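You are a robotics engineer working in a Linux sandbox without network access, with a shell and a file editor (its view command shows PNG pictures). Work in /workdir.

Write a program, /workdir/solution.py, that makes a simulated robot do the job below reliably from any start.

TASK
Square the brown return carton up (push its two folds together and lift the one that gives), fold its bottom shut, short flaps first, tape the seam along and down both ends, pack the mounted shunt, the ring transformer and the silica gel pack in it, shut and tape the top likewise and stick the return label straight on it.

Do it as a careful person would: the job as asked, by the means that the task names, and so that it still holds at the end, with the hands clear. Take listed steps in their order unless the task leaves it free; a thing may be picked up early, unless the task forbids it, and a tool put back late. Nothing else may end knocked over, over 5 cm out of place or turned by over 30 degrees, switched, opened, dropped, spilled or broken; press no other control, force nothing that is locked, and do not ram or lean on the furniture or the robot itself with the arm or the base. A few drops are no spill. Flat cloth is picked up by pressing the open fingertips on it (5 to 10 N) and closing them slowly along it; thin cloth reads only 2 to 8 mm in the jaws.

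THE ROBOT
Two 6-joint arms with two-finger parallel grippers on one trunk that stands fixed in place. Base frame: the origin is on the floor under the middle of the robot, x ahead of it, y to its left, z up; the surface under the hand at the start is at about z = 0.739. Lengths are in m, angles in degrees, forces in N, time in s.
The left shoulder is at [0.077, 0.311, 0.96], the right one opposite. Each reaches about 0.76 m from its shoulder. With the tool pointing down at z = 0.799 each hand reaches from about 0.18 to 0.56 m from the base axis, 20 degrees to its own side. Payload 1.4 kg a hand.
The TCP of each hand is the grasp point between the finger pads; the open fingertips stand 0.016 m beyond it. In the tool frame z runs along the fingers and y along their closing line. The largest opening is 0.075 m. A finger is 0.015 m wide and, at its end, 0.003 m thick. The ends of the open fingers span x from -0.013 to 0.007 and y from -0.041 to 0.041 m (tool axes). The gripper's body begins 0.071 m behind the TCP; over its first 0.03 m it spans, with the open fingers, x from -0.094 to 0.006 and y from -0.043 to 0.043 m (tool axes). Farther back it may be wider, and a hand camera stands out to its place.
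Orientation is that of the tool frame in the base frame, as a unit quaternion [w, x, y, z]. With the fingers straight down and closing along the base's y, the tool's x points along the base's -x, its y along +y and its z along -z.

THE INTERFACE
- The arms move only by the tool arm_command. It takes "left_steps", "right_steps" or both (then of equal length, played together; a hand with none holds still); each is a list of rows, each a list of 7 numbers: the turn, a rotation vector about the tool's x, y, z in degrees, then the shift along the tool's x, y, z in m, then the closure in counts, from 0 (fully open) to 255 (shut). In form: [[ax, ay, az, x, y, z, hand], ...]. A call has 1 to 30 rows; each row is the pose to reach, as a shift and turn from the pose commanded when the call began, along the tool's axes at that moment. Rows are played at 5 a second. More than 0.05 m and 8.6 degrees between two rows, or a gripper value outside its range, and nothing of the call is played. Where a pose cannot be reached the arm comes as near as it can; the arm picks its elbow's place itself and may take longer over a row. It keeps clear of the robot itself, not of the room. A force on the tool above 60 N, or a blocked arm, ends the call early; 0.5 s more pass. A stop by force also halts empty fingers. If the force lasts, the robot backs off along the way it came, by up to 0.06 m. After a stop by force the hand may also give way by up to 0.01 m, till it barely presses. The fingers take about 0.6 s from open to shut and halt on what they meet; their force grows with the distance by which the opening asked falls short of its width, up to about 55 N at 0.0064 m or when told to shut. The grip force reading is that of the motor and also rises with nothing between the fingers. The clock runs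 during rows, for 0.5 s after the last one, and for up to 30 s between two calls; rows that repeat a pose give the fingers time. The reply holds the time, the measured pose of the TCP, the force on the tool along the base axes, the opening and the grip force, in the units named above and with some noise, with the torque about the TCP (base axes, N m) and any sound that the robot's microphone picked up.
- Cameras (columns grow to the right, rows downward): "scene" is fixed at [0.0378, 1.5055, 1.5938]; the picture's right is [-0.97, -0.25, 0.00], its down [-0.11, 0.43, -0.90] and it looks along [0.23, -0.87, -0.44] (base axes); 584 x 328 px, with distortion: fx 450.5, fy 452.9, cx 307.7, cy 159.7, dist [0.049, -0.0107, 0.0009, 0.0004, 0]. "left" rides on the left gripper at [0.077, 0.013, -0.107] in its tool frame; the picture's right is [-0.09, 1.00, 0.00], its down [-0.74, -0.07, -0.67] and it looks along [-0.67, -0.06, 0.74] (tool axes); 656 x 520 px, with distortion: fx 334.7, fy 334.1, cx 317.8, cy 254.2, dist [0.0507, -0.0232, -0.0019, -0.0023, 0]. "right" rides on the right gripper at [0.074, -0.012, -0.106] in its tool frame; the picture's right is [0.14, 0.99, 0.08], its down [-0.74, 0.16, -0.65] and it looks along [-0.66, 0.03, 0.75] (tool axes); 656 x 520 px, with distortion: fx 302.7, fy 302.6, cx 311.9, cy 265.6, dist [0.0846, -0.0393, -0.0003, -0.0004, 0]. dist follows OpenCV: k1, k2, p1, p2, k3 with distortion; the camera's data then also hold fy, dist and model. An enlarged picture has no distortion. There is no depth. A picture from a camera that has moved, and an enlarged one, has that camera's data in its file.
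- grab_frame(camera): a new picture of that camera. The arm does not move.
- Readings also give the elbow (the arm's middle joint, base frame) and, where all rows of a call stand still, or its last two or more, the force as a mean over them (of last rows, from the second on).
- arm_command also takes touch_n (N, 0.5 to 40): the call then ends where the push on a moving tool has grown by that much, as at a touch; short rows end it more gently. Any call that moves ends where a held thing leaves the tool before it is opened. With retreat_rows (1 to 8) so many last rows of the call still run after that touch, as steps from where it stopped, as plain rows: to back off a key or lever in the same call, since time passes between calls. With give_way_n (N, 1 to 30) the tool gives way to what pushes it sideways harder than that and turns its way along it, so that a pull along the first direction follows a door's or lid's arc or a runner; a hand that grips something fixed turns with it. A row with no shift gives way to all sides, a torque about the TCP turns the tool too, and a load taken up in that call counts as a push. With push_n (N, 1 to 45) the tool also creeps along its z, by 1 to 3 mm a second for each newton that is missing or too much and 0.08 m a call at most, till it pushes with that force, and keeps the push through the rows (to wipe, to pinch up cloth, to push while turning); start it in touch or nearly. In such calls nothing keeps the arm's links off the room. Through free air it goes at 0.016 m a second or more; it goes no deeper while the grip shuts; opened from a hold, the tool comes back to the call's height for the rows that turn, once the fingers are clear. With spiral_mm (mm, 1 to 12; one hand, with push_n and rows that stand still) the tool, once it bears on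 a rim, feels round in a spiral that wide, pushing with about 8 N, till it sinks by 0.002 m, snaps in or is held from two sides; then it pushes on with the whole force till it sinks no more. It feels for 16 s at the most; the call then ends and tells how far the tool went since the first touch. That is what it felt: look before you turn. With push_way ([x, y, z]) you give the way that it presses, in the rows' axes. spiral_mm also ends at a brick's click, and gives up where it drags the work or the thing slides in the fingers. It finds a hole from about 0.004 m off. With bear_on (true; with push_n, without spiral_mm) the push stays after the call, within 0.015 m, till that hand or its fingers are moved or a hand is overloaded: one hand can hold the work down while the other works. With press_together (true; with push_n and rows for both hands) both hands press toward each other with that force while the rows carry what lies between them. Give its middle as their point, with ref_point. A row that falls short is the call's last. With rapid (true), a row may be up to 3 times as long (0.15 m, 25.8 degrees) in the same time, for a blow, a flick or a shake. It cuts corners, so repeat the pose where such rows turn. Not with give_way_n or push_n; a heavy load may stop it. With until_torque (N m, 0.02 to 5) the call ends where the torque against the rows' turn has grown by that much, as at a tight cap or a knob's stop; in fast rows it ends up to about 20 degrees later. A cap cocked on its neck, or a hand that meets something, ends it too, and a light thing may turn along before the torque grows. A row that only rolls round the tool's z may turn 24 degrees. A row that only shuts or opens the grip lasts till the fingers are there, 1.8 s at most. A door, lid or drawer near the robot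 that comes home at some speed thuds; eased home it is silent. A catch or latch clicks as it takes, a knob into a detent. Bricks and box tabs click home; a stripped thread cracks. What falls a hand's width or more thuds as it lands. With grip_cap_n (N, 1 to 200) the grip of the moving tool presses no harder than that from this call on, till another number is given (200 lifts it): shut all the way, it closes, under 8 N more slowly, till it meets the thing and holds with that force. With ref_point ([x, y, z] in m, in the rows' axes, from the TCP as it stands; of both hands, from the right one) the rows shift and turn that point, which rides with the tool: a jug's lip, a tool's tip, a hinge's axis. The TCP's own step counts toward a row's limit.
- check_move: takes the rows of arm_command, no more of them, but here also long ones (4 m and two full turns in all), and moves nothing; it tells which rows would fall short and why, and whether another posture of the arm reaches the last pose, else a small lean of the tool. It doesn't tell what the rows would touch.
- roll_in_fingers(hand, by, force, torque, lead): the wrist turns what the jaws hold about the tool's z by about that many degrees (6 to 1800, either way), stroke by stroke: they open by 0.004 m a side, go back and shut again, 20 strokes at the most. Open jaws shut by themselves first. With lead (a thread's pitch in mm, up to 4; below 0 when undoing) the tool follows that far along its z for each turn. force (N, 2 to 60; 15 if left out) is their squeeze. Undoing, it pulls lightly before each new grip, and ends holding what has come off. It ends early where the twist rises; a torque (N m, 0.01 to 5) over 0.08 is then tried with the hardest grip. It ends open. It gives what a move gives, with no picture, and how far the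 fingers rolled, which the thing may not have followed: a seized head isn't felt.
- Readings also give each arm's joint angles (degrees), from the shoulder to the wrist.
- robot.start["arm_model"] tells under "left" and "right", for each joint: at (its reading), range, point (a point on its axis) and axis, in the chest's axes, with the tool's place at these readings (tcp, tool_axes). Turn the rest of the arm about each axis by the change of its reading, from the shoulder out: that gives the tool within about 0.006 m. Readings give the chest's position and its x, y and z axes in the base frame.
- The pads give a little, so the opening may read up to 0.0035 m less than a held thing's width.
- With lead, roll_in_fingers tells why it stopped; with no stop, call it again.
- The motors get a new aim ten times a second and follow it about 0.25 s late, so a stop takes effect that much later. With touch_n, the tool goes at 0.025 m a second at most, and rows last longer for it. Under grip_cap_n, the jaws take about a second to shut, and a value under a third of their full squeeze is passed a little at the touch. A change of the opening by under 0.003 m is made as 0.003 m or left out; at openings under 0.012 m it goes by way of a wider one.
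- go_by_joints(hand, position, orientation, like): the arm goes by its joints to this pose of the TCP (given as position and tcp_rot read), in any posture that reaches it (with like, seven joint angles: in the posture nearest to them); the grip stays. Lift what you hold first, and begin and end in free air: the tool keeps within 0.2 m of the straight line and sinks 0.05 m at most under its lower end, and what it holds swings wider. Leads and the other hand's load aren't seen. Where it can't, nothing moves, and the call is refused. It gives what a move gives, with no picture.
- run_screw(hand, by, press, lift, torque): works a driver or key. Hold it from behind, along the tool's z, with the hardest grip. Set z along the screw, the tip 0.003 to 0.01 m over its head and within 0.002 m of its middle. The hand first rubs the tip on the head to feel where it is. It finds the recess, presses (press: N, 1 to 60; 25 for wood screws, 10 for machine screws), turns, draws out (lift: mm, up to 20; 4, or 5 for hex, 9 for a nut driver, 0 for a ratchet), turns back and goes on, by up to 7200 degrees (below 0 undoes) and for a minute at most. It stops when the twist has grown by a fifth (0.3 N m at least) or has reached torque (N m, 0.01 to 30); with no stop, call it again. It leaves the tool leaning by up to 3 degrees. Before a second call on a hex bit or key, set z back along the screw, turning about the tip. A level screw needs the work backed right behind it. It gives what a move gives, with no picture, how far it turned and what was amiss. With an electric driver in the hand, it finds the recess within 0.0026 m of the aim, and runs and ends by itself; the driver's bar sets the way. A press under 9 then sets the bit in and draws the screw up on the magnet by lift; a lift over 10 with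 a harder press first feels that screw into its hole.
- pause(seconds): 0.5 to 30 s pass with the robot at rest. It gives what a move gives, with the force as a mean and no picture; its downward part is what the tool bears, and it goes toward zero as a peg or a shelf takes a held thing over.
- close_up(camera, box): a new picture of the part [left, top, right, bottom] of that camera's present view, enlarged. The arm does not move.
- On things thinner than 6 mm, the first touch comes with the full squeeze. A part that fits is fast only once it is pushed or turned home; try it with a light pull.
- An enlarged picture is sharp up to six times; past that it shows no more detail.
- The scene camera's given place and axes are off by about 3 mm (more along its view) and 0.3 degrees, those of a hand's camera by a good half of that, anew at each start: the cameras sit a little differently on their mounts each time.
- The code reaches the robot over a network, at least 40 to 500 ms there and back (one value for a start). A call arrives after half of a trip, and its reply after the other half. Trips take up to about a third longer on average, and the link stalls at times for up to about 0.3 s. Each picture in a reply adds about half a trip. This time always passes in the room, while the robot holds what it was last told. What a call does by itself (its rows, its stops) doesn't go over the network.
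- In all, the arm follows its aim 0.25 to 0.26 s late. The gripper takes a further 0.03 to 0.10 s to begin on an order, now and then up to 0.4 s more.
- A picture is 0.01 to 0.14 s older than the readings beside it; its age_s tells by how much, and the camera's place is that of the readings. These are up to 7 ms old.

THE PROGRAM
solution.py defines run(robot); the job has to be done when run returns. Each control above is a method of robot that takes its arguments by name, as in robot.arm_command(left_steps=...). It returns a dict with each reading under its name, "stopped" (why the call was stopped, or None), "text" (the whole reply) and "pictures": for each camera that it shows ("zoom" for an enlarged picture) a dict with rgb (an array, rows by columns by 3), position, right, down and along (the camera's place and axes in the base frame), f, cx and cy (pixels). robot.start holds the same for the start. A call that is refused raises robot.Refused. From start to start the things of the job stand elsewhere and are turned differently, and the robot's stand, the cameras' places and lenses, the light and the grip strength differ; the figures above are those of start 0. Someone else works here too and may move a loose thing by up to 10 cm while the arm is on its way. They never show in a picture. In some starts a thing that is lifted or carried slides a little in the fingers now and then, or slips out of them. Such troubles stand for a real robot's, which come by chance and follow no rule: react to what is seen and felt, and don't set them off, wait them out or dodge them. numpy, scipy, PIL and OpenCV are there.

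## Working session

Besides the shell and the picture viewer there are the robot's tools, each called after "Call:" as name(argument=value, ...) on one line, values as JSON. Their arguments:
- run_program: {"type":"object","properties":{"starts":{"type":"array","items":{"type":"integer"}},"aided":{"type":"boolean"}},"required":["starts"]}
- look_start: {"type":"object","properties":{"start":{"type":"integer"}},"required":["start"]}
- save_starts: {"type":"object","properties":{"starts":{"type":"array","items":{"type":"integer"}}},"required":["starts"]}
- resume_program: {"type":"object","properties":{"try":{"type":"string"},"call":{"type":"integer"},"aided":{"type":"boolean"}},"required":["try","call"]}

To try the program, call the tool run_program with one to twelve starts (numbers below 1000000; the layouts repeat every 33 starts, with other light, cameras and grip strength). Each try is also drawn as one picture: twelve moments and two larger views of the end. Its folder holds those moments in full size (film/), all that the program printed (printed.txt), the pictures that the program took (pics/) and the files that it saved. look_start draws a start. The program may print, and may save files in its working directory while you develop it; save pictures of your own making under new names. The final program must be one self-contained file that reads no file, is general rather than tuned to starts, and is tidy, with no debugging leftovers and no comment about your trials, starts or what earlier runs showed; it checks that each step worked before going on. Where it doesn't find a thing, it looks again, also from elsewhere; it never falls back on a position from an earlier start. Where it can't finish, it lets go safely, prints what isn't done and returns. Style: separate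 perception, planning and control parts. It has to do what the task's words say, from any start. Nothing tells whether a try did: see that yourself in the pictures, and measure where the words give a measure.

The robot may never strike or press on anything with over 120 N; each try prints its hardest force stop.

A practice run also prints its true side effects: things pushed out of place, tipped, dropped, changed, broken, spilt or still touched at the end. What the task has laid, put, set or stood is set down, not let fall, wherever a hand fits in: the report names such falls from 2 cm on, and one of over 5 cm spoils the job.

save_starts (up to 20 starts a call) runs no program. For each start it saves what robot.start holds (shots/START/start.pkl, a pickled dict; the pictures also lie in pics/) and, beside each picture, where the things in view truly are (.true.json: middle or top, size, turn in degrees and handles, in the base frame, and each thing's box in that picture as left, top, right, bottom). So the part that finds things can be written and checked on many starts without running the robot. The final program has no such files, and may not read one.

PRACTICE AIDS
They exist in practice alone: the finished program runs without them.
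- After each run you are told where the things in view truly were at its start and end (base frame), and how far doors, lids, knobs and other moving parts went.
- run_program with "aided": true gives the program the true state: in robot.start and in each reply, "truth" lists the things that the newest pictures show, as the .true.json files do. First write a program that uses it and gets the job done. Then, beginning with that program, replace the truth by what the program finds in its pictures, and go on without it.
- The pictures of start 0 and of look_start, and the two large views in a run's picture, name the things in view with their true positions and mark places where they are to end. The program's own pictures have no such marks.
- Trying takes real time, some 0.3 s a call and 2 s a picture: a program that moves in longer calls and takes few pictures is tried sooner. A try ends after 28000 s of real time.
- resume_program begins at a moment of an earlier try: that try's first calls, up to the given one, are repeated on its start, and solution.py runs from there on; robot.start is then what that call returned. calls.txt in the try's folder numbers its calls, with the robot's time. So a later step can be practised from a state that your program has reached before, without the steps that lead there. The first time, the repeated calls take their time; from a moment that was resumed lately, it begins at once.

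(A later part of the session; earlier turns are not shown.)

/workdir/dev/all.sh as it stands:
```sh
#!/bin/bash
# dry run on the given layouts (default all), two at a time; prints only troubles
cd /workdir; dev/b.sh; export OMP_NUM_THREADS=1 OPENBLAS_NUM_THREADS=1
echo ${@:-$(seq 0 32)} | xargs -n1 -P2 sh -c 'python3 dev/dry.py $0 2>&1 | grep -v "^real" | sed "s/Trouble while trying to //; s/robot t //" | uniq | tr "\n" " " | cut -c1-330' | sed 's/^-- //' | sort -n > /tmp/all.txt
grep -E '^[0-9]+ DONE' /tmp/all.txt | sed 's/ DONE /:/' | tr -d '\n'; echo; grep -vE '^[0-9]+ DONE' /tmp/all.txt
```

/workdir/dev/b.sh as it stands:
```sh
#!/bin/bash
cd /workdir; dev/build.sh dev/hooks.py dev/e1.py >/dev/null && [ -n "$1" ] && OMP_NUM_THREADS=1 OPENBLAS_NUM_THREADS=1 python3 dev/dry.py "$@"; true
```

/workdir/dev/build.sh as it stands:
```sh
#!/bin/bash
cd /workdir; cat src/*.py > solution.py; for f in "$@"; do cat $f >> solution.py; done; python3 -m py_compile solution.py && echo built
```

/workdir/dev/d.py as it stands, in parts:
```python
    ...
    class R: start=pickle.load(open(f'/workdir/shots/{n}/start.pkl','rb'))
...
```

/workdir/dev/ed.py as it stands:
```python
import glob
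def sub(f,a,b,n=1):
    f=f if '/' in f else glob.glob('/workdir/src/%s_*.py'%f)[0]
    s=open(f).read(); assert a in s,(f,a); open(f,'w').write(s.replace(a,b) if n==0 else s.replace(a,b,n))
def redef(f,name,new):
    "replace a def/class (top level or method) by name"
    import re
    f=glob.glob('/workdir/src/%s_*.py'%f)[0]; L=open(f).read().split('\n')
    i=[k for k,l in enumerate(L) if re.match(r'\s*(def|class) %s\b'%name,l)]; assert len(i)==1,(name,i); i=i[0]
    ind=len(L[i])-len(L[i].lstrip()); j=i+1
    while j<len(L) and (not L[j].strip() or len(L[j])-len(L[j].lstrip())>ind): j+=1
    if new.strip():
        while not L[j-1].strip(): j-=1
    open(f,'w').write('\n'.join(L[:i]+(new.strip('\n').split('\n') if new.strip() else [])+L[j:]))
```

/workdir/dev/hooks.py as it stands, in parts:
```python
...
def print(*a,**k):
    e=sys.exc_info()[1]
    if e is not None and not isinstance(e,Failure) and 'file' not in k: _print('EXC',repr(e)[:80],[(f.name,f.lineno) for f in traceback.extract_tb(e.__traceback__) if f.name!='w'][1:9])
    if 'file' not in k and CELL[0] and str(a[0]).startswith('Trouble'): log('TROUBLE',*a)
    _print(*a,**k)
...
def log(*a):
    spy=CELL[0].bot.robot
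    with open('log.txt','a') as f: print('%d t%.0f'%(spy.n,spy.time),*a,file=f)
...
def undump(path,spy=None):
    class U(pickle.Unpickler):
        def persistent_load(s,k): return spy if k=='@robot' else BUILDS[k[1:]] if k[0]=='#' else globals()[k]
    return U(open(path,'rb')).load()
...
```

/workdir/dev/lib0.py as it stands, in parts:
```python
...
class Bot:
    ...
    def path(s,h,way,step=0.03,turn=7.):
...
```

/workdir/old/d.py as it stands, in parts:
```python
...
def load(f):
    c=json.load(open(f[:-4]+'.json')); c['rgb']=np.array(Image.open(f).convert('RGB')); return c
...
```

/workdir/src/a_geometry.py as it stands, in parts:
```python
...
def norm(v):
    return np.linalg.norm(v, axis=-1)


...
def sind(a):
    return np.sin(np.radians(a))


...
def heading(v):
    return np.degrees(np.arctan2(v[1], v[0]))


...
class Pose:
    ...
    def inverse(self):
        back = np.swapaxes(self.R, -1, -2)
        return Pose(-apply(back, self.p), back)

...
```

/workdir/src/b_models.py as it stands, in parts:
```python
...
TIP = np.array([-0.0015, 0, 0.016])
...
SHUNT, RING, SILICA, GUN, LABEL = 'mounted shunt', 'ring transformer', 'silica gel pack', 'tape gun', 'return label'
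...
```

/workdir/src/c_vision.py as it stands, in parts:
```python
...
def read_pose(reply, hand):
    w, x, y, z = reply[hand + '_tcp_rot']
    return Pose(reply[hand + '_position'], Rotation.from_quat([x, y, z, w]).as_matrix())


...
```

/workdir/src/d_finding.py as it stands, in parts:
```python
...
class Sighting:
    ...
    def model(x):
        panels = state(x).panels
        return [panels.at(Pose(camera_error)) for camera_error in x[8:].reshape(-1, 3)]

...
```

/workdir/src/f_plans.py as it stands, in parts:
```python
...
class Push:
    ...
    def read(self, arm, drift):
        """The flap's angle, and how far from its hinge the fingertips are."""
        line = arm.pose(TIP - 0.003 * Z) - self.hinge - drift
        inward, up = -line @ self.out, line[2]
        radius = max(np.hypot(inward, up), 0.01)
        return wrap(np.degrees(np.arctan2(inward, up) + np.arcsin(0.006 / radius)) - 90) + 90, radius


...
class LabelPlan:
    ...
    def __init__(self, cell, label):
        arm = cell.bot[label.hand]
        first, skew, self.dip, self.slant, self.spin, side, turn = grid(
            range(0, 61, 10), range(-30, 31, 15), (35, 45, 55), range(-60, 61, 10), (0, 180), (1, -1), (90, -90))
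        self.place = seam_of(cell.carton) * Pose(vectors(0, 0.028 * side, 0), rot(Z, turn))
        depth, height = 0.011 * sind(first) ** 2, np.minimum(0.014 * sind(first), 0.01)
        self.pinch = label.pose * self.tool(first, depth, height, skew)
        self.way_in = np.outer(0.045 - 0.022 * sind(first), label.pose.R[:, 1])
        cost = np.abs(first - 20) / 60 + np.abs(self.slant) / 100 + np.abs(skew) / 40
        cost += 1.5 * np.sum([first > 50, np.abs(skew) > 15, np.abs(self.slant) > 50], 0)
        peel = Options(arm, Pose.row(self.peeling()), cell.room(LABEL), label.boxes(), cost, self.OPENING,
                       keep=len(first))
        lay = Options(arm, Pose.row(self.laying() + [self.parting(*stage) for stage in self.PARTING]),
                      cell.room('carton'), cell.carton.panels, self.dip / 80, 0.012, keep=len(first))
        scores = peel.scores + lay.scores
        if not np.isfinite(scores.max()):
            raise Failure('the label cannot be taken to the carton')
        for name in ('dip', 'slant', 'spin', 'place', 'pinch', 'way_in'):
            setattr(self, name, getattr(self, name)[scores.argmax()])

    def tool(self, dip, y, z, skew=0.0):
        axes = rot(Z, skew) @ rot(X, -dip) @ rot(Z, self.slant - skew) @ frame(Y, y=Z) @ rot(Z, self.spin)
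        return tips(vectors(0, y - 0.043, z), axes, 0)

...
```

Call:
resume_program(try="078_start186", call=718, aided=true)

```text
start 186: the program ran to its end; ended at 2155 s after 148 calls; force stops 0; side effects: none; picture: runs/079_start186/film.png
truly, at the start (base frame, m): brown return carton middle [0.49, 0.09, 0.751], turned -118.0 degrees; mounted shunt middle [0.477, 0.356, 0.764], turned 151.0 degrees; brown return carton inside top [0.446, 0.113, 0.827], turned -118.0 degrees; ring transformer middle [0.376, 0.284, 0.766], turned 3.0 degrees; silica gel pack middle [0.693, 0.295, 0.763], turned 164.0 degrees; return label middle [0.369, -0.491, 0.824], turned -72.0 degrees; brown return carton back bottom flap middle [0.337, 0.001, 0.76], turned to 0.0 degrees (shut 90.0, open 0.0); brown return carton back wall middle [0.42, -0.043, 0.76], turned to 178.0 degrees (shut 90.0, open 0.0); brown return carton front bottom flap middle [0.407, 0.134, 0.751], turned to 0.0 degrees (shut 90.0, open 0.0); brown return carton back top flap middle [0.504, -0.086, 0.76], turned to 0.0 degrees (shut 90.0, open 0.0); brown return carton left bottom flap middle [0.427, 0.163, 0.757], turned to 0.0 degrees (shut 90.0, open 0.0); brown return carton left wall middle [0.506, 0.121, 0.757], turned to 2.0 degrees (shut 90.0, open 0.0); red tape gun middle [0.422, -0.303, 0.778], turned 8.0 degrees; brown return carton front top flap middle [0.573, 0.047, 0.751], turned to 0.0 degrees (shut 90.0, open 0.0); brown return carton left top flap middle [0.586, 0.079, 0.757], turned to 0.0 degrees (shut 90.0, open 0.0)
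truly, at the end (base frame, m): brown return carton middle [0.49, 0.029, 0.806], turned -26.0 degrees; return label middle [0.458, -0.018, 0.864], turned 63.0 degrees; label feeder middle [0.4, -0.482, 0.786], turned -72.0 degrees; red tape gun middle [0.423, -0.306, 0.778], turned 7.0 degrees; brown return carton back wall middle [0.428, -0.112, 0.806], turned to 92.6 degrees (shut 90.0, open 0.0); brown return carton back top flap middle [0.445, -0.077, 0.862], turned to 90.2 degrees (shut 90.0, open 0.0); brown return carton left top flap middle [0.394, -0.008, 0.857], turned to 90.8 degrees (shut 90.0, open 0.0); brown return carton right top flap middle [0.525, -0.075, 0.858], turned to 90.0 degrees (shut 90.0, open 0.0); brown return carton back bottom flap middle [0.445, -0.077, 0.751], turned to 90.0 degrees (shut 90.0, open 0.0); brown return carton left wall middle [0.359, 0.008, 0.806], turned to 87.4 degrees (shut 90.0, open 0.0)
truly, parts that move: brown return carton back bottom flap turns from 90 (shut) to 0 (open) degrees: 0 at the start, -5.1 to 90.4 on the way, 90 at the end; brown return carton back wall turns from 90 (shut) to 0 (open) degrees: 178 at the start, 45 to 178 on the way, 92.6 at the end; brown return carton front bottom flap turns from 90 (shut) to 0 (open) degrees: 0 at the start, -2.5 to 90.4 on the way, 90 at the end; brown return carton back top flap turns from 90 (shut) to 0 (open) degrees: 0 at the start, -8 to 90.4 on the way, 90.2 at the end; brown return carton left bottom flap turns from 90 (shut) to 0 (open) degrees: 0 at the start, 0 to 158.4 on the way, 89.7 at the end; brown return carton left wall turns from 90 (shut) to 0 (open) degrees: 2 at the start, 2 to 135 on the way, 87.4 at the end; brown return carton front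 top flap turns from 90 (shut) to 0 (open) degrees: 0 at the start, -6.7 to 90.3 on the way, 90.3 at the end; brown return carton left top flap turns from 90 (shut) to 0 (open) degrees: 0 at the start, -8.5 to 153.5 on the way, 90.8 at the end
RESUME (np.float64(0.1427462643580736), '/workdir/runs/078_start186/12.ckpt')
Trouble while trying to stick the label on: the label is not on the carton.
Trouble while trying to put the tape gun back: a move was stopped: stopped in row 7 (right hand): the held thing left the tool; the commanded pose is now the measured one.
DONE
real 404 cpu 31
```

```bash
cd /workdir && cat dev/lg.py | head -20; cut -c1-190 runs/079_start186/log.txt | head -90; cat dev/tpeel.py; python3 dev/tpeel.py '07[689]*'
```

```text
# lg.py start step [maxlines]: condensed log of one step
import sys,glob,re
def show(n,k,mx=40):
    L=open(sorted(glob.glob('/workdir/runs/*_start%s'%n))[-1]+'/log.txt').read().split('\n'); on=False; out=[]
    for l in L:
        if '=====' in l: on=int(l.split()[3])==k; continue
        if not on or not l: continue
        w=l.split(None,2); t=re.sub(r'\s+',' ',w[2]).replace('[ ','[')
        if t.startswith('push'):
            m=re.match(r'push (\w)\w+ (\S+) r (\S+) F (\S+) \[(\S+) (\S+)',t); s='%s/r%s/F%.0f/d%d,%d'%(m[2],m[3],float(m[4]),float(m[5]),float(m[6]))
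            if ' push' in out[-1]: out[-1]+=' '+s
            else: out.append(w[0]+' push'+m[1]+' '+s)
        elif t.startswith('FIT') and not ('-f' in sys.argv): pass
        elif t.startswith(('SNAP','>bend')) and not ('-s' in sys.argv): pass
        else: out.append(w[0]+' '+t[:130])
    print('--',n,k); print('\n'.join(out[:mx]))
for a in sys.argv[1:]:
    if a[0]!='-': p=a.split(':'); show(p[0],*map(int,p[1:]))
718 t1703 ===== 12 stick the label on
720 t1708 FIND return label [720] None
724 t1721 FIND return label [724] None
729 t1740 FIND return label [729] None
734 t1757 FIND return label [734] None
736 t1763 FIND return label [736] [ 0.368 -0.496] -74 m 0.83 v 1.00 s 1.00 ERR [ 1. -3.] -1.2
753 t1820 FIT [751, 753] 0.58/435 ERR [ 0 -2  0] r [ 0.1  0.  -0.8] op -0.6 fl [ 0  0  0  0 -6  0 -3 -5]
753 t1820 FIT [751, 753] 0.58/435 ERR [ 0 -2  0] r [ 0.1  0.  -0.8] op -0.6 fl [ 0  0  0  0 -6  0 -3 -5]
753 t1820 CARTON [ 0.456 -0.047  0.802] yaw -29 up 1 op 87 fl [90 90 90 90 90 90 90 90]
756 t1829 FIND return label [756] None
761 t1848 FIND return label [761] None
766 t1866 FIND return label [766] None
771 t1885 FIND return label [771] None
771 t1885 TROUBLE Trouble while trying to stick the label on: the label is not on the carton.
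771 t1885 >let_go
778 t1905 FIT [776, 778] 0.56/445 ERR [ 0 -1  0] r [ 0.1  0.  -0.7] op -0.7 fl [ 0  0  0  0 -6  0 -2 -5]
778 t1905 FIT [776, 778] 0.56/445 ERR [ 0 -1  0] r [ 0.1  0.  -0.7] op -0.7 fl [ 0  0  0  0 -6  0 -2 -5]
778 t1905 CARTON [ 0.456 -0.046  0.802] yaw -29 up 1 op 87 fl [90 90 90 90 90 90 90 90]
781 t1917 FIND return label [781] None
786 t1935 FIND return label [786] None
791 t1954 FIND return label [791] None
795 t1971 FIND return label [795] None
797 t1976 FIND return label [797] [ 0.382 -0.499] -74 m 0.78 v 1.00 s 1.00 ERR [-2. -4.] 0.5
802 t1994 GRIP right 0.0158
812 t2030 FIT [810, 812] 0.63/426 ERR [ 1 -1  0] r [ 0.1  0.  -0.3] op 0.1 fl [ 0  0  0  0 -5  0 -3 -5]
812 t2030 FIT [810, 812] 0.64/423 ERR [ 1 -1  0] r [ 0.1  0.  -0.3] op 0.1 fl [ 0  0  0  0 -5  0 -3 -5]
812 t2030 CARTON [ 0.462 -0.045  0.802] yaw -27 up 1 op 87 fl [90 90 90 90 90 90 90 90]
814 t2035 FIND return label [814] [0.453 0.003] 151 m 0.92 v 0.96 s 1.00 ERR [-7. 24.] 88.6
814 t2035 >press_label
814 t2035 PLAN press the label on [16. 33. inf] ['left']
817 t2046 FIT [817] 0.53/146 ERR [-1  1  0] r [ 0.1  0.  -0.4] op -0.3 fl [ 0  0  0  0 -1  0  0 -2]
829 t2080 FIT [827, 829] 0.66/391 ERR [1 1 0] r [ 0.1  0.  -0.2] op 0.3 fl [ 0  0  0  0 -5 -1 -9 -6]
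829 t2080 CARTON [ 0.462 -0.042  0.802] yaw -27 up 1 op 88 fl [90 90 90 90 90 90 90 90]
830 t2082 ===== 13 put the tape gun back
830 t2082 >pick tape gun
833 t2090 GLANCE tape gun [833] [ 0.571 -0.402] -87 m 0.98 v 0.86 s 1.00 ERR [  1. -10.] 0.1
838 t2099 GRIP right 0.022
839 t2101 >put tape gun
840 t2104 STOP stopped in row 7 (right hand): the held thing left the tool; the commanded pose is now the measured one
840 t2104 FAIL put a move was stopped: stopped in row 7 (right hand): the held thing left the tool; the commanded pose is now the measured one
840 t2104 TROUBLE Trouble while trying to put the tape gun back: a move was stopped: stopped in row 7 (right hand): the held thing left the tool; the commanded pose is now the measured one.
840 t2104 >let_go
850 t2117 FIT [847, 850] 0.65/385 ERR [1 0 0] r [ 0.1  0.  -0.2] op 0.2 fl [ 0  0  0  0 -4  0 -5 -6]
850 t2117 FIT [847, 850] 0.65/385 ERR [1 0 0] r [ 0.1  0.  -0.2] op 0.2 fl [ 0  0  0  0 -4  0 -5 -6]
850 t2117 CARTON [ 0.462 -0.044  0.802] yaw -27 up 1 op 88 fl [90 90 90 90 90 90 90 90]
852 t2122 FIND tape gun [852] [ 0.512 -0.368] -69 m 0.93 v 0.88 s 1.00 ERR [ 2. -6.] 0.1
852 t2122 >pick tape gun
855 t2128 GLANCE tape gun [855] [ 0.512 -0.367] -68 m 0.97 v 0.80 s 1.00 ERR [ 3. -6.] 1.0
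857 t2133 GRIP right 0.022
858 t2136 >put tape gun
859 t2140 >set_down tape gun
exec(open('/workdir/dev/d.py').read())
for d in sorted(glob.glob('/workdir/runs/%s_start*'%sys.argv[1])):
    if not os.path.exists(d+'/13.ckpt'): continue
    cell=undump(d+'/13.ckpt')[0]; arm=cell.bot['right']; lab=cell.things[LABEL].pose
    for k,f,st,kw,o in pickle.load(open(d+'/log.pkl','rb')):
        if 'lay_label' in st and 'grip' in st and kw['right_steps'][0][6]==255:
            p=read_pose(o,'right'); P=lab.inverse()*arm.model.tool(inverse('right',p.p,p.R)); y=P.R[:,1]*np.sign(P.R[2,1]); t=P(TIP); cr=t-y*t[2]/y[2]
            print(d.split('start')[1],'tilt %.0f az %.0f'%(np.degrees(np.arccos(y[2])),heading(P.R[:,2])-90),((t+.057*Y)*1e3).round().astype(int),'cross %.0f'%(57+cr[1]*1e3),end='; ')
136 tilt 18 az 11 [ 1 15 11] cross 12; 138 tilt 47 az -62 [ 9 23 31] cross -10; 147 tilt 38 az 12 [ 5 24 21] cross 8; 154 tilt 47 az -51 [ 6 20 24] cross -5; 155 tilt 28 az 11 [ 1 16 15] cross 8; 157 tilt 29 az 12 [-1 15 11] cross 9; 159 tilt 19 az 11 [ 0 15 10] cross 12; 161 tilt 19 az 10 [ 0 15  8] cross 12; 162 tilt 19 az 11 [-1 17 10] cross 13; 163 tilt 18 az -51 [ 1 17 13] cross 13; 164 tilt 47 az -51 [ 3 20 23] cross -5; 90 tilt 28 az 12 [ 0 16 14] cross 9; 136 tilt 18 az 11 [ 2 17 12] cross 13; 165 tilt 29 az -54 [ 2 16 15] cross 8; 166 tilt 48 az 14 [-1 19 25] cross -9; 167 tilt 19 az -42 [ 1 16 11] cross 12; 168 tilt 30 az 11 [ 0 17 10] cross 11; 170 tilt 47 az -52 [ 4 25 27] cross -5; 173 tilt 50 az -52 [ 1 12  9] cross 0; 173 tilt 48 az -51 [ 7 24 25] cross -4; 174 tilt 19 az 10 [ 0 17  9] cross 14; 176 tilt 47 az 14 [ 0 22 25] cross -4; 191 tilt 47 az -53 [ 8 23 28] cross -7; 193 tilt 48 az 15 [ 1 22 26] cross -7; 186 tilt 61 az -69 [-10   6  12] cross -14; 186 tilt 51 az -63 [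 0 16  5] cross 11; 
```

View /workdir/runs/079_start186/film.png

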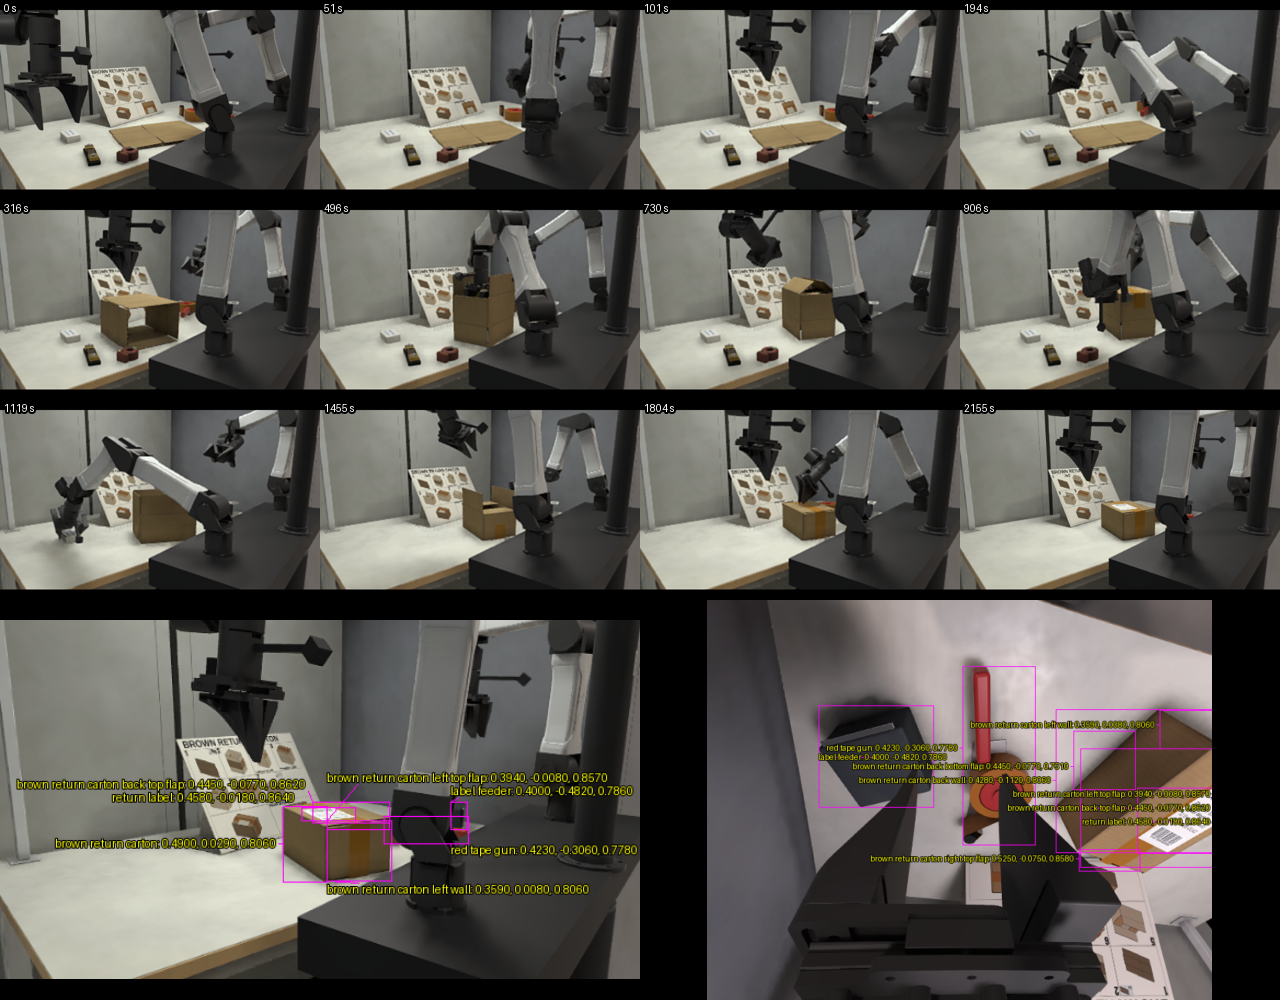

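```bash
cd /workdir && cat > dev/tpeel2.py <<'E'
exec(open('/workdir/dev/d.py').read())
for d in sys.argv[1:]:
    d=glob.glob('/workdir/runs/'+d)[0]
    f=d+'/12.ckpt' if os.path.exists(d+'/12.ckpt') else d+'/13.ckpt'
    cell=undump(f)[0]; arm=cell.bot['right']; lab=cell.things[LABEL].pose; print(d[-12:]); n=0
    for k,f,st,kw,o in pickle.load(open(d+'/log.pkl','rb')):
        if 'lay_label' in st and 'right_position' in o and 'see' not in st and 'see_carton' not in st:
            p=read_pose(o,'right'); P=lab.inverse()*arm.model.tool(inverse('right',p.p,p.R)); y=P.R[:,1]*np.sign(P.R[2,1]); t=P(TIP)+.057*Y; w=o['right_grip_width']
            if norm(t)<.08: print(' ',k,[s for s in ('travel','settle','grip') if s in st],'tilt %.0f az %.0f'%(np.degrees(np.arccos(y[2])),heading(P.R[:,2])-90),'mid',(t*1e3).round(),'low',((t-y*w/2)*1e3).round(),'w %.1f'%(w*1e3),'F',(lab.R.T@o['right_force']).round())
E
python3 dev/tpeel2.py 078_start176 078_start173 078_start191 078_start174 079_start186
```

```text
078_start176
  784 ['travel'] tilt 50 az 15 mid [ -1. -30.  11.] low [ -2. -49.  -5.] w 49.8 F [-1.  2.  1.]
  785 ['travel'] tilt 50 az 15 mid [ -0. -30.  11.] low [ -1. -49.  -5.] w 49.8 F [ 0.  3. -0.]
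  786 ['settle'] tilt 50 az 14 mid [-1. 16. 11.] low [-1. -3. -5.] w 49.8 F [ 1. -2.  4.]
  787 ['settle'] tilt 50 az 15 mid [-1. 17. 12.] low [-2. -2. -4.] w 49.8 F [-4.  2. -2.]
  788 ['settle'] tilt 50 az 14 mid [ 1. 15. 11.] low [ 0. -4. -5.] w 49.8 F [-1.  2. -1.]
  789 ['grip'] tilt 47 az 13 mid [ 0. 23. 25.] low [ 0. 23. 25.] w 0.0 F [-1. -3.  4.]
078_start173
  887 ['travel'] tilt 55 az -52 mid [  4. -27.   9.] low [  6. -48.  -6.] w 49.7 F [ 1.  2. -1.]
  888 ['travel'] tilt 50 az -52 mid [  1. -31.   8.] low [  1. -50.  -8.] w 49.7 F [ 1.  2. -1.]
  889 ['settle'] tilt 50 az -53 mid [  3. -31.  10.] low [  3. -50.  -6.] w 49.7 F [-1. -0. -3.]
  890 ['settle'] tilt 50 az -53 mid [ 3. 12. 11.] low [ 3. -7. -5.] w 49.7 F [-3. -3.  2.]
  891 ['settle'] tilt 50 az -53 mid [ 3. 13. 10.] low [ 3. -6. -6.] w 49.7 F [-3. -4.  1.]
  892 ['settle'] tilt 50 az -53 mid [ 3. 13. 10.] low [ 3. -6. -6.] w 49.7 F [-2. -4.  0.]
  893 ['grip'] tilt 50 az -53 mid [ 3. 12.  9.] low [ 3. 12.  9.] w 0.0 F [-2. -3.  1.]
  940 ['travel'] tilt 55 az -53 mid [  0. -25.   9.] low [  2. -45.  -6.] w 49.9 F [ 3.  3. -3.]
  941 ['travel'] tilt 50 az -53 mid [ -0. -28.  11.] low [ -1. -47.  -5.] w 49.9 F [ 2.  2. -2.]
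  942 ['settle'] tilt 50 az -53 mid [  0. -29.  12.] low [  0. -48.  -4.] w 49.9 F [ 1.  3. -3.]
  943 ['settle'] tilt 50 az -53 mid [  1. -29.  12.] low [  0. -49.  -4.] w 49.9 F [ 2.  2. -3.]
  944 ['settle'] tilt 50 az -54 mid [ 3. 14. 11.] low [ 3. -5. -5.] w 49.9 F [-1. -4.  1.]
  945 ['settle'] tilt 50 az -53 mid [-1. 14.  9.] low [-1. -5. -7.] w 49.9 F [ 1. -1.  2.]
  946 ['settle'] tilt 50 az -54 mid [ 1. 14. 10.] low [ 1. -5. -6.] w 49.9 F [-3. -2.  0.]
  947 ['grip'] tilt 48 az -52 mid [ 8. 24. 25.] low [ 8. 24. 25.] w 0.0 F [-2. -0.  2.]
078_start191
  808 ['travel'] tilt 50 az -52 mid [  2. -33.   6.] low [  2. -52. -10.] w 49.9 F [0. 1. 2.]
  809 ['settle'] tilt 50 az -52 mid [ -0. -34.   6.] low [ -0. -53. -10.] w 49.9 F [ 4.  2. -4.]
  810 ['settle'] tilt 50 az -53 mid [  1. -31.   9.] low [  1. -50.  -7.] w 49.9 F [ 0. -1. -4.]
  811 ['settle'] tilt 51 az -53 mid [ -2. -34.   6.] low [ -2. -53. -10.] w 49.9 F [ 2.  2. -3.]
  812 ['settle'] tilt 50 az -52 mid [ 1. 14. 11.] low [ 1. -5. -5.] w 49.9 F [-2. -4.  2.]
  813 ['grip'] tilt 47 az -53 mid [ 9. 22. 28.] low [ 9. 22. 28.] w 0.0 F [-3. -6.  7.]
078_start174
  794 ['travel'] tilt 20 az 11 mid [  1. -32.   4.] low [  1. -41. -19.] w 49.8 F [-1. -0.  3.]
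  795 ['settle'] tilt 20 az 11 mid [ 1. 14.  5.] low [  1.   5. -18.] w 49.8 F [ 1. -2.  3.]
  796 ['grip'] tilt 19 az 11 mid [ 2. 16.  9.] low [ 2. 16.  9.] w 0.3 F [ 2. -5.  3.]
079_start186
  738 ['travel'] tilt 61 az -69 mid [ -9. -18.   7.] low [-15. -39.  -6.] w 49.7 F [-3. -1.  1.]
  739 ['settle'] tilt 60 az -69 mid [ -6. -16.  10.] low [-11. -37.  -2.] w 49.7 F [ 3.  2. -1.]
  740 ['settle'] tilt 60 az -69 mid [-7.  8.  8.] low [-12. -13.  -4.] w 49.7 F [-2. -3.  0.]
  741 ['settle'] tilt 60 az -70 mid [-7.  8.  9.] low [-13. -13.  -3.] w 49.7 F [ 1. -0. -4.]
  742 ['settle'] tilt 60 az -69 mid [-7.  8.  9.] low [-13. -12.  -3.] w 49.7 F [ 0. -1. -3.]
  743 ['grip'] tilt 61 az -69 mid [-10.   6.  12.] low [-10.   6.  12.] w 0.0 F [-2. -2.  1.]
  799 ['travel'] tilt 50 az -62 mid [ 0. -7. 11.] low [ -4. -26.  -5.] w 50.0 F [-1. -0.  3.]
  800 ['travel'] tilt 50 az -62 mid [ 0. -8. 10.] low [ -5. -26.  -6.] w 50.0 F [-2.  1.  2.]
  801 ['settle'] tilt 50 az -63 mid [ 1. 20.  9.] low [-4.  2. -7.] w 50.0 F [-3. -3.  1.]
  802 ['grip'] tilt 51 az -63 mid [-0. 16.  5.] low [-2. 10. -0.] w 15.8 F [-6. -8.  5.]
```

```bash
cd /workdir && sed -n '100,127p' src/b_models.py; sed -i "s/,'F',/,'x',P.R[:,0].round(2),'z',P.R[:,2].round(2),'F',/" dev/tpeel2.py; python3 dev/tpeel2.py 078_start176 078_start173 078_start167 079_start186 | grep -E "grip|start"; ls runs/079_start186/film; cat dev/v.py
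```

```text
        q = inverse(self.hand, read.p, read.R)
        return q - self._errors(q)


FINGER_HULL = np.array([[.006, 0, .016], [-.009, 0, .016], [.006, .003, .016], [-.009, .003, .016], [.006, .012, -.02],
                        [-.04, .012, -.02], [-.055, 0, -.035], [.006, .026, -.052], [-.098, .026, -.054],
                        [-.098, 0, -.054], [.006, 0, -.07], [.006, .026, -.07], [-.098, 0, -.07], [-.098, .026, -.07]])
FINGER_BALLS = np.array([[.002, .0015, .013, .003], [-.005, .0015, .013, .003], [.001, .003, .002, .005],
                         [-.015, .003, .002, .005], [-.001, .005, -.014, .007], [-.018, .005, -.014, .007],
                         [-.031, .004, -.016, .006], [-.004, .009, -.035, .011], [-.025, .009, -.035, .011],
                         [-.046, .007, -.037, .009], [-.007, .013, -.058, .014], [-.033, .013, -.058, .014],
                         [-.058, .013, -.058, .014], [-.084, .011, -.062, .013]])
BODY_BALLS = np.array([[x, y, -.079, .014] for x in (-.007, -.032, -.057, -.082) for y in (-.032, 0, .032)]
                      + [[-.044, 0, -z, .033] for z in (.11, .14, .17)]
                      + [[0, 0, -.135, .011], [.025, 0, -.13, .011], [.05, 0, -.125, .013], [.085, 0, -.12, .026]])


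def gripper_hulls(opening):
    """Convex parts of the gripper in the tool frame."""
    fingers = [(FINGER_HULL + Y * opening / 2) * [1, s, 1] for s in (-1, 1)]
    return fingers + [corners([-.098, -.05, -.09], [.008, .05, -.062]), corners([-.08, -.04, -.19], [-.01, .04, -.085])]


def gripper_balls(opening):
    """Balls (x, y, z, radius) that fill the gripper, in the tool frame."""
    fingers = [(FINGER_BALLS + [0, opening / 2, 0, 0]) * [1, s, 1, 1] for s in (-1, 1)]
    return np.vstack(fingers + [BODY_BALLS])

078_start176
  789 ['grip'] tilt 47 az 13 mid [ 0. 23. 25.] low [ 0. 23. 25.] w 0.0 x [ 0.99  0.1  -0.13] z [-0.16  0.68 -0.72] F [-1. -3.  4.]
078_start173
  893 ['grip'] tilt 50 az -53 mid [ 3. 12.  9.] low [ 3. 12.  9.] w 0.0 x [-0.76  0.42 -0.49] z [ 0.65  0.48 -0.59] F [-2. -3.  1.]
  947 ['grip'] tilt 48 az -52 mid [ 8. 24. 25.] low [ 8. 24. 25.] w 0.0 x [-0.75  0.44 -0.5 ] z [ 0.66  0.51 -0.55] F [-2. -0.  2.]
078_start167
  758 ['grip'] tilt 19 az -42 mid [ 2. 16. 11.] low [ 2. 16. 11.] w 0.1 x [-0.76  0.61 -0.22] z [ 0.65  0.72 -0.24] F [-1. -3.  2.]
079_start186
  743 ['grip'] tilt 61 az -69 mid [-10.   6.  12.] low [-10.   6.  12.] w 0.0 x [-0.73  0.46 -0.5 ] z [ 0.65  0.25 -0.72] F [-2. -2.  1.]
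  802 ['grip'] tilt 51 az -63 mid [-0. 16.  5.] low [-2. 10. -0.] w 15.8 x [-0.7   0.57 -0.44] z [ 0.68  0.34 -0.64] F [-6. -8.  5.]
00_0s.png
01_51s.png
02_101s.png
03_194s.png
04_316s.png
05_496s.png
06_730s.png
07_906s.png
08_1119s.png
09_1455s.png
10_1804s.png
11_2155s.png
# v.py start cols scale calls...  (views of the newest run; prefix s = snap)
exec(open('/workdir/dev/d.py').read())
ims=[]; n=int(sys.argv[1])
for a in sys.argv[4:]:
    if ':' in a: n,a=a.split(':'); n=int(n)
    if a[0]=='s':
        for f in sorted(glob.glob(rd(n)+'/snap_*%s*.jpg'%a[1:])): im=np.array(Image.open(f)); ims.append(tag(cv2.resize(im,(656,int(656*im.shape[0]/im.shape[1]))),f.split('snap_')[1][:-4]))
    else:
        v,c,*_=V(n,int(a.rstrip('c'))); im=v.rgb.copy()
        if a[-1]=='c': draw(im,v,c.panels)
        h,w=im.shape[:2]; an=np.degrees(np.arctan2(v.pose.R[2,0],-v.pose.R[2,1])); ims.append(tag(cv2.warpAffine(im,cv2.getRotationMatrix2D((w/2,h/2),180*(abs(an)>90),1),(w,h)),'%d:%s'%(n,a)))
mont(ims,int(sys.argv[2]),float(sys.argv[3]))
```

```bash
cd /workdir && python3 - <<'E'
exec(open('dev/ed.py').read())
sub('f',"depth, height = 0.011 * sind(first) ** 2, np.minimum(0.014 * sind(first), 0.01)","depth, height = 0.007 * sind(first) ** 2, np.minimum(0.014 * sind(first), 0.008)")
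E
while pgrep -f dev/all.sh >/dev/null; do sleep 5; done; cat /tmp/all_out.txt
```

```text
0:1580 1:1476 2:1496 3:1512 4:1504 5:1656 6:1565 7:1481 8:1582 9:1569 10:1478 11:1509 12:1507 13:1532 14:1590 15:1488 16:1529 17:1478 18:1503 19:1567 20:1587 21:1500 22:1492 23:1562 24:1540 25:1490 26:1596 27:1628 28:1566 29:1533 30:1445 31:1614 32:1543 
```

```bash
cd /workdir && dev/build.sh && cp solution.py bak/final080.py && head -30 solution.py && grep -nE "open\(|pickle|truth|import " solution.py
```

```text
built
import contextlib
import itertools
import re

import cv2
import numpy as np
from scipy.optimize import least_squares, minimize
from scipy.spatial.transform import Rotation

# ======================================================================== geometry

X, Y, Z = np.eye(3)
HANDS = ('left', 'right')
OTHER = {'left': 'right', 'right': 'left'}
SIDE = {'left': 1, 'right': -1}


class Failure(Exception):
    """A step that did not work."""


def norm(v):
    return np.linalg.norm(v, axis=-1)


def unit(v):
    v = np.asarray(v, float)
    return v / (norm(v)[..., None] + 1e-12)


1:import contextlib
2:import itertools
3:import re
5:import cv2
6:import numpy as np
7:from scipy.optimize import least_squares, minimize
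8:from scipy.spatial.transform import Rotation
```

Call:
run_program(starts=[203,205,208,210,211,212,214,215,216,217,218,219])

```text
start 203: the program ran to its end; ended at 1947 s after 872 calls; force stops 0; side effects: none; picture: runs/080_start203/film.png
truly, at the start (base frame, m): brown return carton middle [0.467, 0.126, 0.744], turned -68.0 degrees; mounted shunt middle [0.417, 0.38, 0.757], turned 33.0 degrees; brown return carton inside top [0.421, 0.107, 0.82], turned -68.0 degrees; ring transformer middle [0.569, 0.372, 0.76], turned -101.0 degrees; silica gel pack middle [0.759, 0.108, 0.755], turned 42.0 degrees; return label middle [0.629, -0.458, 0.817], turned -85.0 degrees; brown return carton left bottom flap middle [0.37, 0.125, 0.75], turned to 0.0 degrees (shut 90.0, open 0.0); brown return carton left wall middle [0.454, 0.158, 0.75], turned to 2.0 degrees (shut 90.0, open 0.0); brown return carton front bottom flap middle [0.38, 0.091, 0.744], turned to 0.0 degrees (shut 90.0, open 0.0); brown return carton back bottom flap middle [0.435, -0.048, 0.753], turned to 0.0 degrees (shut 90.0, open 0.0); brown return carton right bottom flap middle [0.451, -0.08, 0.746], turned to -0.0 degrees (shut 90.0, open 0.0); brown return carton left top flap middle [0.538, 0.191, 0.75], turned to 0.0 degrees (shut 90.0, open 0.0); brown return carton front top flap middle [0.554, 0.16, 0.744], turned to 0.0 degrees (shut 90.0, open 0.0); brown return carton back wall middle [0.522, -0.014, 0.753], turned to 178.0 degrees (shut 90.0, open 0.0); brown return carton back top flap middle [0.609, 0.021, 0.753], turned to 0.0 degrees (shut 90.0, open 0.0)
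truly, at the end (base frame, m): brown return carton middle [0.527, 0.027, 0.799], turned -29.0 degrees; return label middle [0.47, -0.069, 0.857], turned 62.0 degrees; brown return carton back wall middle [0.456, -0.109, 0.799], turned to 91.6 degrees (shut 90.0, open 0.0); brown return carton back top flap middle [0.475, -0.076, 0.855], turned to 90.2 degrees (shut 90.0, open 0.0); brown return carton left top flap middle [0.428, -0.005, 0.851], turned to 89.9 degrees (shut 90.0, open 0.0); brown return carton right top flap middle [0.556, -0.078, 0.851], turned to 89.9 degrees (shut 90.0, open 0.0); brown return carton left wall middle [0.394, 0.013, 0.799], turned to 88.4 degrees (shut 90.0, open 0.0)
truly, parts that move: brown return carton left bottom flap turns from 90 (shut) to 0 (open) degrees: 0 at the start, 0 to 165.7 on the way, 89.7 at the end; brown return carton left wall turns from 90 (shut) to 0 (open) degrees: 2 at the start, 2 to 135 on the way, 88.4 at the end; brown return carton front bottom flap turns from 90 (shut) to 0 (open) degrees: 0 at the start, -2.6 to 90.5 on the way, 90 at the end; brown return carton back bottom flap turns from 90 (shut) to 0 (open) degrees: 0 at the start, -3.3 to 90.4 on the way, 90 at the end; brown return carton right bottom flap turns from 90 (shut) to 0 (open) degrees: -0 at the start, -0.6 to 155 on the way, 89.7 at the end; brown return carton left top flap turns from 90 (shut) to 0 (open) degrees: 0 at the start, -4.2 to 147 on the way, 89.9 at the end; brown return carton front top flap turns from 90 (shut) to 0 (open) degrees: 0 at the start, -6.5 to 90.3 on the way, 90.2 at the end; brown return carton back wall turns from 90 (shut) to 0 (open) degrees: 178 at the start, 45 to 178 on the way, 91.6 at the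 end
The carton is packed, taped and labelled.

start 205: the program ran to its end; ended at 1810 s after 787 calls; force stops 0; side effects: none; picture: runs/080_start205/film.png
truly, at the start (base frame, m): brown return carton middle [0.359, 0.082, 0.746], turned -66.0 degrees; mounted shunt middle [0.357, 0.334, 0.761], turned 25.0 degrees; brown return carton inside top [0.313, 0.062, 0.823], turned -66.0 degrees; ring transformer middle [0.493, 0.416, 0.763], turned 19.0 degrees; silica gel pack middle [0.317, 0.413, 0.759], turned 34.0 degrees; return label middle [0.566, -0.429, 0.819], turned -83.0 degrees; brown return carton front bottom flap middle [0.273, 0.044, 0.746], turned to 0.0 degrees (shut 90.0, open 0.0); brown return carton left bottom flap middle [0.262, 0.077, 0.753], turned to 0.0 degrees (shut 90.0, open 0.0); brown return carton back bottom flap middle [0.334, -0.093, 0.755], turned to 0.0 degrees (shut 90.0, open 0.0); brown return carton left wall middle [0.344, 0.114, 0.753], turned to 2.0 degrees (shut 90.0, open 0.0); brown return carton back wall middle [0.42, -0.055, 0.755], turned to 178.0 degrees (shut 90.0, open 0.0); brown return carton left top flap middle [0.427, 0.151, 0.753], turned to 0.0 degrees (shut 90.0, open 0.0); brown return carton front top flap middle [0.444, 0.12, 0.746], turned to 0.0 degrees (shut 90.0, open 0.0); brown return carton back top flap middle [0.505, -0.017, 0.755], turned to 0.0 degrees (shut 90.0, open 0.0); red tape gun middle [0.456, -0.259, 0.773], turned 57.0 degrees; leaflet middle [0.713, 0.185, 0.877], turned -85.0 degrees
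truly, at the end (base frame, m): brown return carton middle [0.487, 0.09, 0.802], turned -29.0 degrees; return label middle [0.44, -0.011, 0.86], turned 60.0 degrees; red tape gun middle [0.456, -0.258, 0.773], turned 57.0 degrees; brown return carton left top flap middle [0.389, 0.058, 0.853], turned to 90.4 degrees (shut 90.0, open 0.0); brown return carton left wall middle [0.355, 0.075, 0.802], turned to 87.4 degrees (shut 90.0, open 0.0); label feeder middle [0.591, -0.426, 0.782], turned -83.0 degrees; brown return carton front top flap middle [0.469, 0.057, 0.857], turned to 90.3 degrees (shut 90.0, open 0.0); brown return carton back wall middle [0.419, -0.048, 0.802], turned to 92.6 degrees (shut 90.0, open 0.0); brown return carton back top flap middle [0.437, -0.014, 0.857], turned to 90.3 degrees (shut 90.0, open 0.0)
truly, parts that move: brown return carton front bottom flap turns from 90 (shut) to 0 (open) degrees: 0 at the start, -3 to 90.6 on the way, 90 at the end; brown return carton left bottom flap turns from 90 (shut) to 0 (open) degrees: 0 at the start, 0 to 171.1 on the way, 89.7 at the end; brown return carton back bottom flap turns from 90 (shut) to 0 (open) degrees: 0 at the start, -3.8 to 90.4 on the way, 90 at the end; brown return carton left wall turns from 90 (shut) to 0 (open) degrees: 2 at the start, 2 to 135 on the way, 87.4 at the end; brown return carton back wall turns from 90 (shut) to 0 (open) degrees: 178 at the start, 45 to 178 on the way, 92.6 at the end; brown return carton left top flap turns from 90 (shut) to 0 (open) degrees: 0 at the start, -3.6 to 153.2 on the way, 90.4 at the end; brown return carton front top flap turns from 90 (shut) to 0 (open) degrees: 0 at the start, -6.7 to 90.4 on the way, 90.3 at the end; brown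 return carton back top flap turns from 90 (shut) to 0 (open) degrees: 0 at the start, -6.8 to 90.4 on the way, 90.3 at the end
The carton is packed, taped and labelled.

start 208: the program ran to its end; ended at 1856 s after 786 calls; force stops 0; side effects: none; picture: runs/080_start208/film.png
truly, at the start (base frame, m): brown return carton middle [0.438, 0.078, 0.741], turned -86.0 degrees; mounted shunt middle [0.48, 0.294, 0.755], turned 171.0 degrees; brown return carton inside top [0.389, 0.074, 0.818], turned -86.0 degrees; ring transformer middle [0.608, 0.338, 0.758], turned -124.0 degrees; silica gel pack middle [0.622, 0.187, 0.753], turned -145.0 degrees; return label middle [0.577, -0.429, 0.814], turned -86.0 degrees; brown return carton back bottom flap middle [0.354, -0.078, 0.75], turned to 0.0 degrees (shut 90.0, open 0.0); brown return carton right bottom flap middle [0.361, -0.113, 0.743], turned to -0.0 degrees (shut 90.0, open 0.0); brown return carton back wall middle [0.448, -0.072, 0.75], turned to 178.0 degrees (shut 90.0, open 0.0); brown return carton right wall middle [0.45, -0.107, 0.743], turned to 2.0 degrees (shut 90.0, open 0.0); brown return carton front bottom flap middle [0.344, 0.071, 0.741], turned to 0.0 degrees (shut 90.0, open 0.0); brown return carton left bottom flap middle [0.346, 0.107, 0.747], turned to 0.0 degrees (shut 90.0, open 0.0); red tape gun middle [0.46, -0.297, 0.768], turned 27.0 degrees; brown return carton left wall middle [0.436, 0.113, 0.747], turned to 2.0 degrees (shut 90.0, open 0.0); brown return carton back top flap middle [0.542, -0.066, 0.75], turned to 0.0 degrees (shut 90.0, open 0.0); brown return carton front top flap middle [0.532, 0.084, 0.741], turned to 0.0 degrees (shut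 90.0, open 0.0)
truly, at the end (base frame, m): brown return carton middle [0.498, 0.031, 0.796], turned -28.0 degrees; return label middle [0.452, -0.061, 0.854], turned -119.0 degrees; red tape gun middle [0.459, -0.297, 0.768], turned 27.0 degrees; brown return carton back wall middle [0.43, -0.107, 0.797], turned to 92.5 degrees (shut 90.0, open 0.0); brown return carton back top flap middle [0.448, -0.073, 0.852], turned to 90.3 degrees (shut 90.0, open 0.0); label feeder middle [0.603, -0.427, 0.777], turned -86.0 degrees; brown return carton right top flap middle [0.528, -0.074, 0.847], turned to 91.8 degrees (shut 90.0, open 0.0); brown return carton left top flap middle [0.399, -0.001, 0.844], turned to 96.9 degrees (shut 90.0, open 0.0); brown return carton left wall middle [0.365, 0.015, 0.796], turned to 87.5 degrees (shut 90.0, open 0.0)
truly, parts that move: brown return carton back bottom flap turns from 90 (shut) to 0 (open) degrees: 0 at the start, -10.5 to 90.4 on the way, 90 at the end; brown return carton right bottom flap turns from 90 (shut) to 0 (open) degrees: -0 at the start, -0.5 to 155.6 on the way, 89.7 at the end; brown return carton back wall turns from 90 (shut) to 0 (open) degrees: 178 at the start, 45 to 178 on the way, 92.5 at the end; brown return carton right wall turns from 90 (shut) to 0 (open) degrees: 2 at the start, 2 to 135 on the way, 87.5 at the end; brown return carton front bottom flap turns from 90 (shut) to 0 (open) degrees: 0 at the start, -2.8 to 90.5 on the way, 90 at the end; brown return carton left bottom flap turns from 90 (shut) to 0 (open) degrees: 0 at the start, 0 to 162 on the way, 89.7 at the end; brown return carton left wall turns from 90 (shut) to 0 (open) degrees: 2 at the start, 2 to 135 on the way,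 87.5 at the end; brown return carton back top flap turns from 90 (shut) to 0 (open) degrees: 0 at the start, -7.6 to 90.4 on the way, 90.3 at the end
The carton is packed, taped and labelled.

start 210: the program ran to its end; ended at 2099 s after 937 calls; force stops 0; side effects: none; picture: runs/080_start210/film.png
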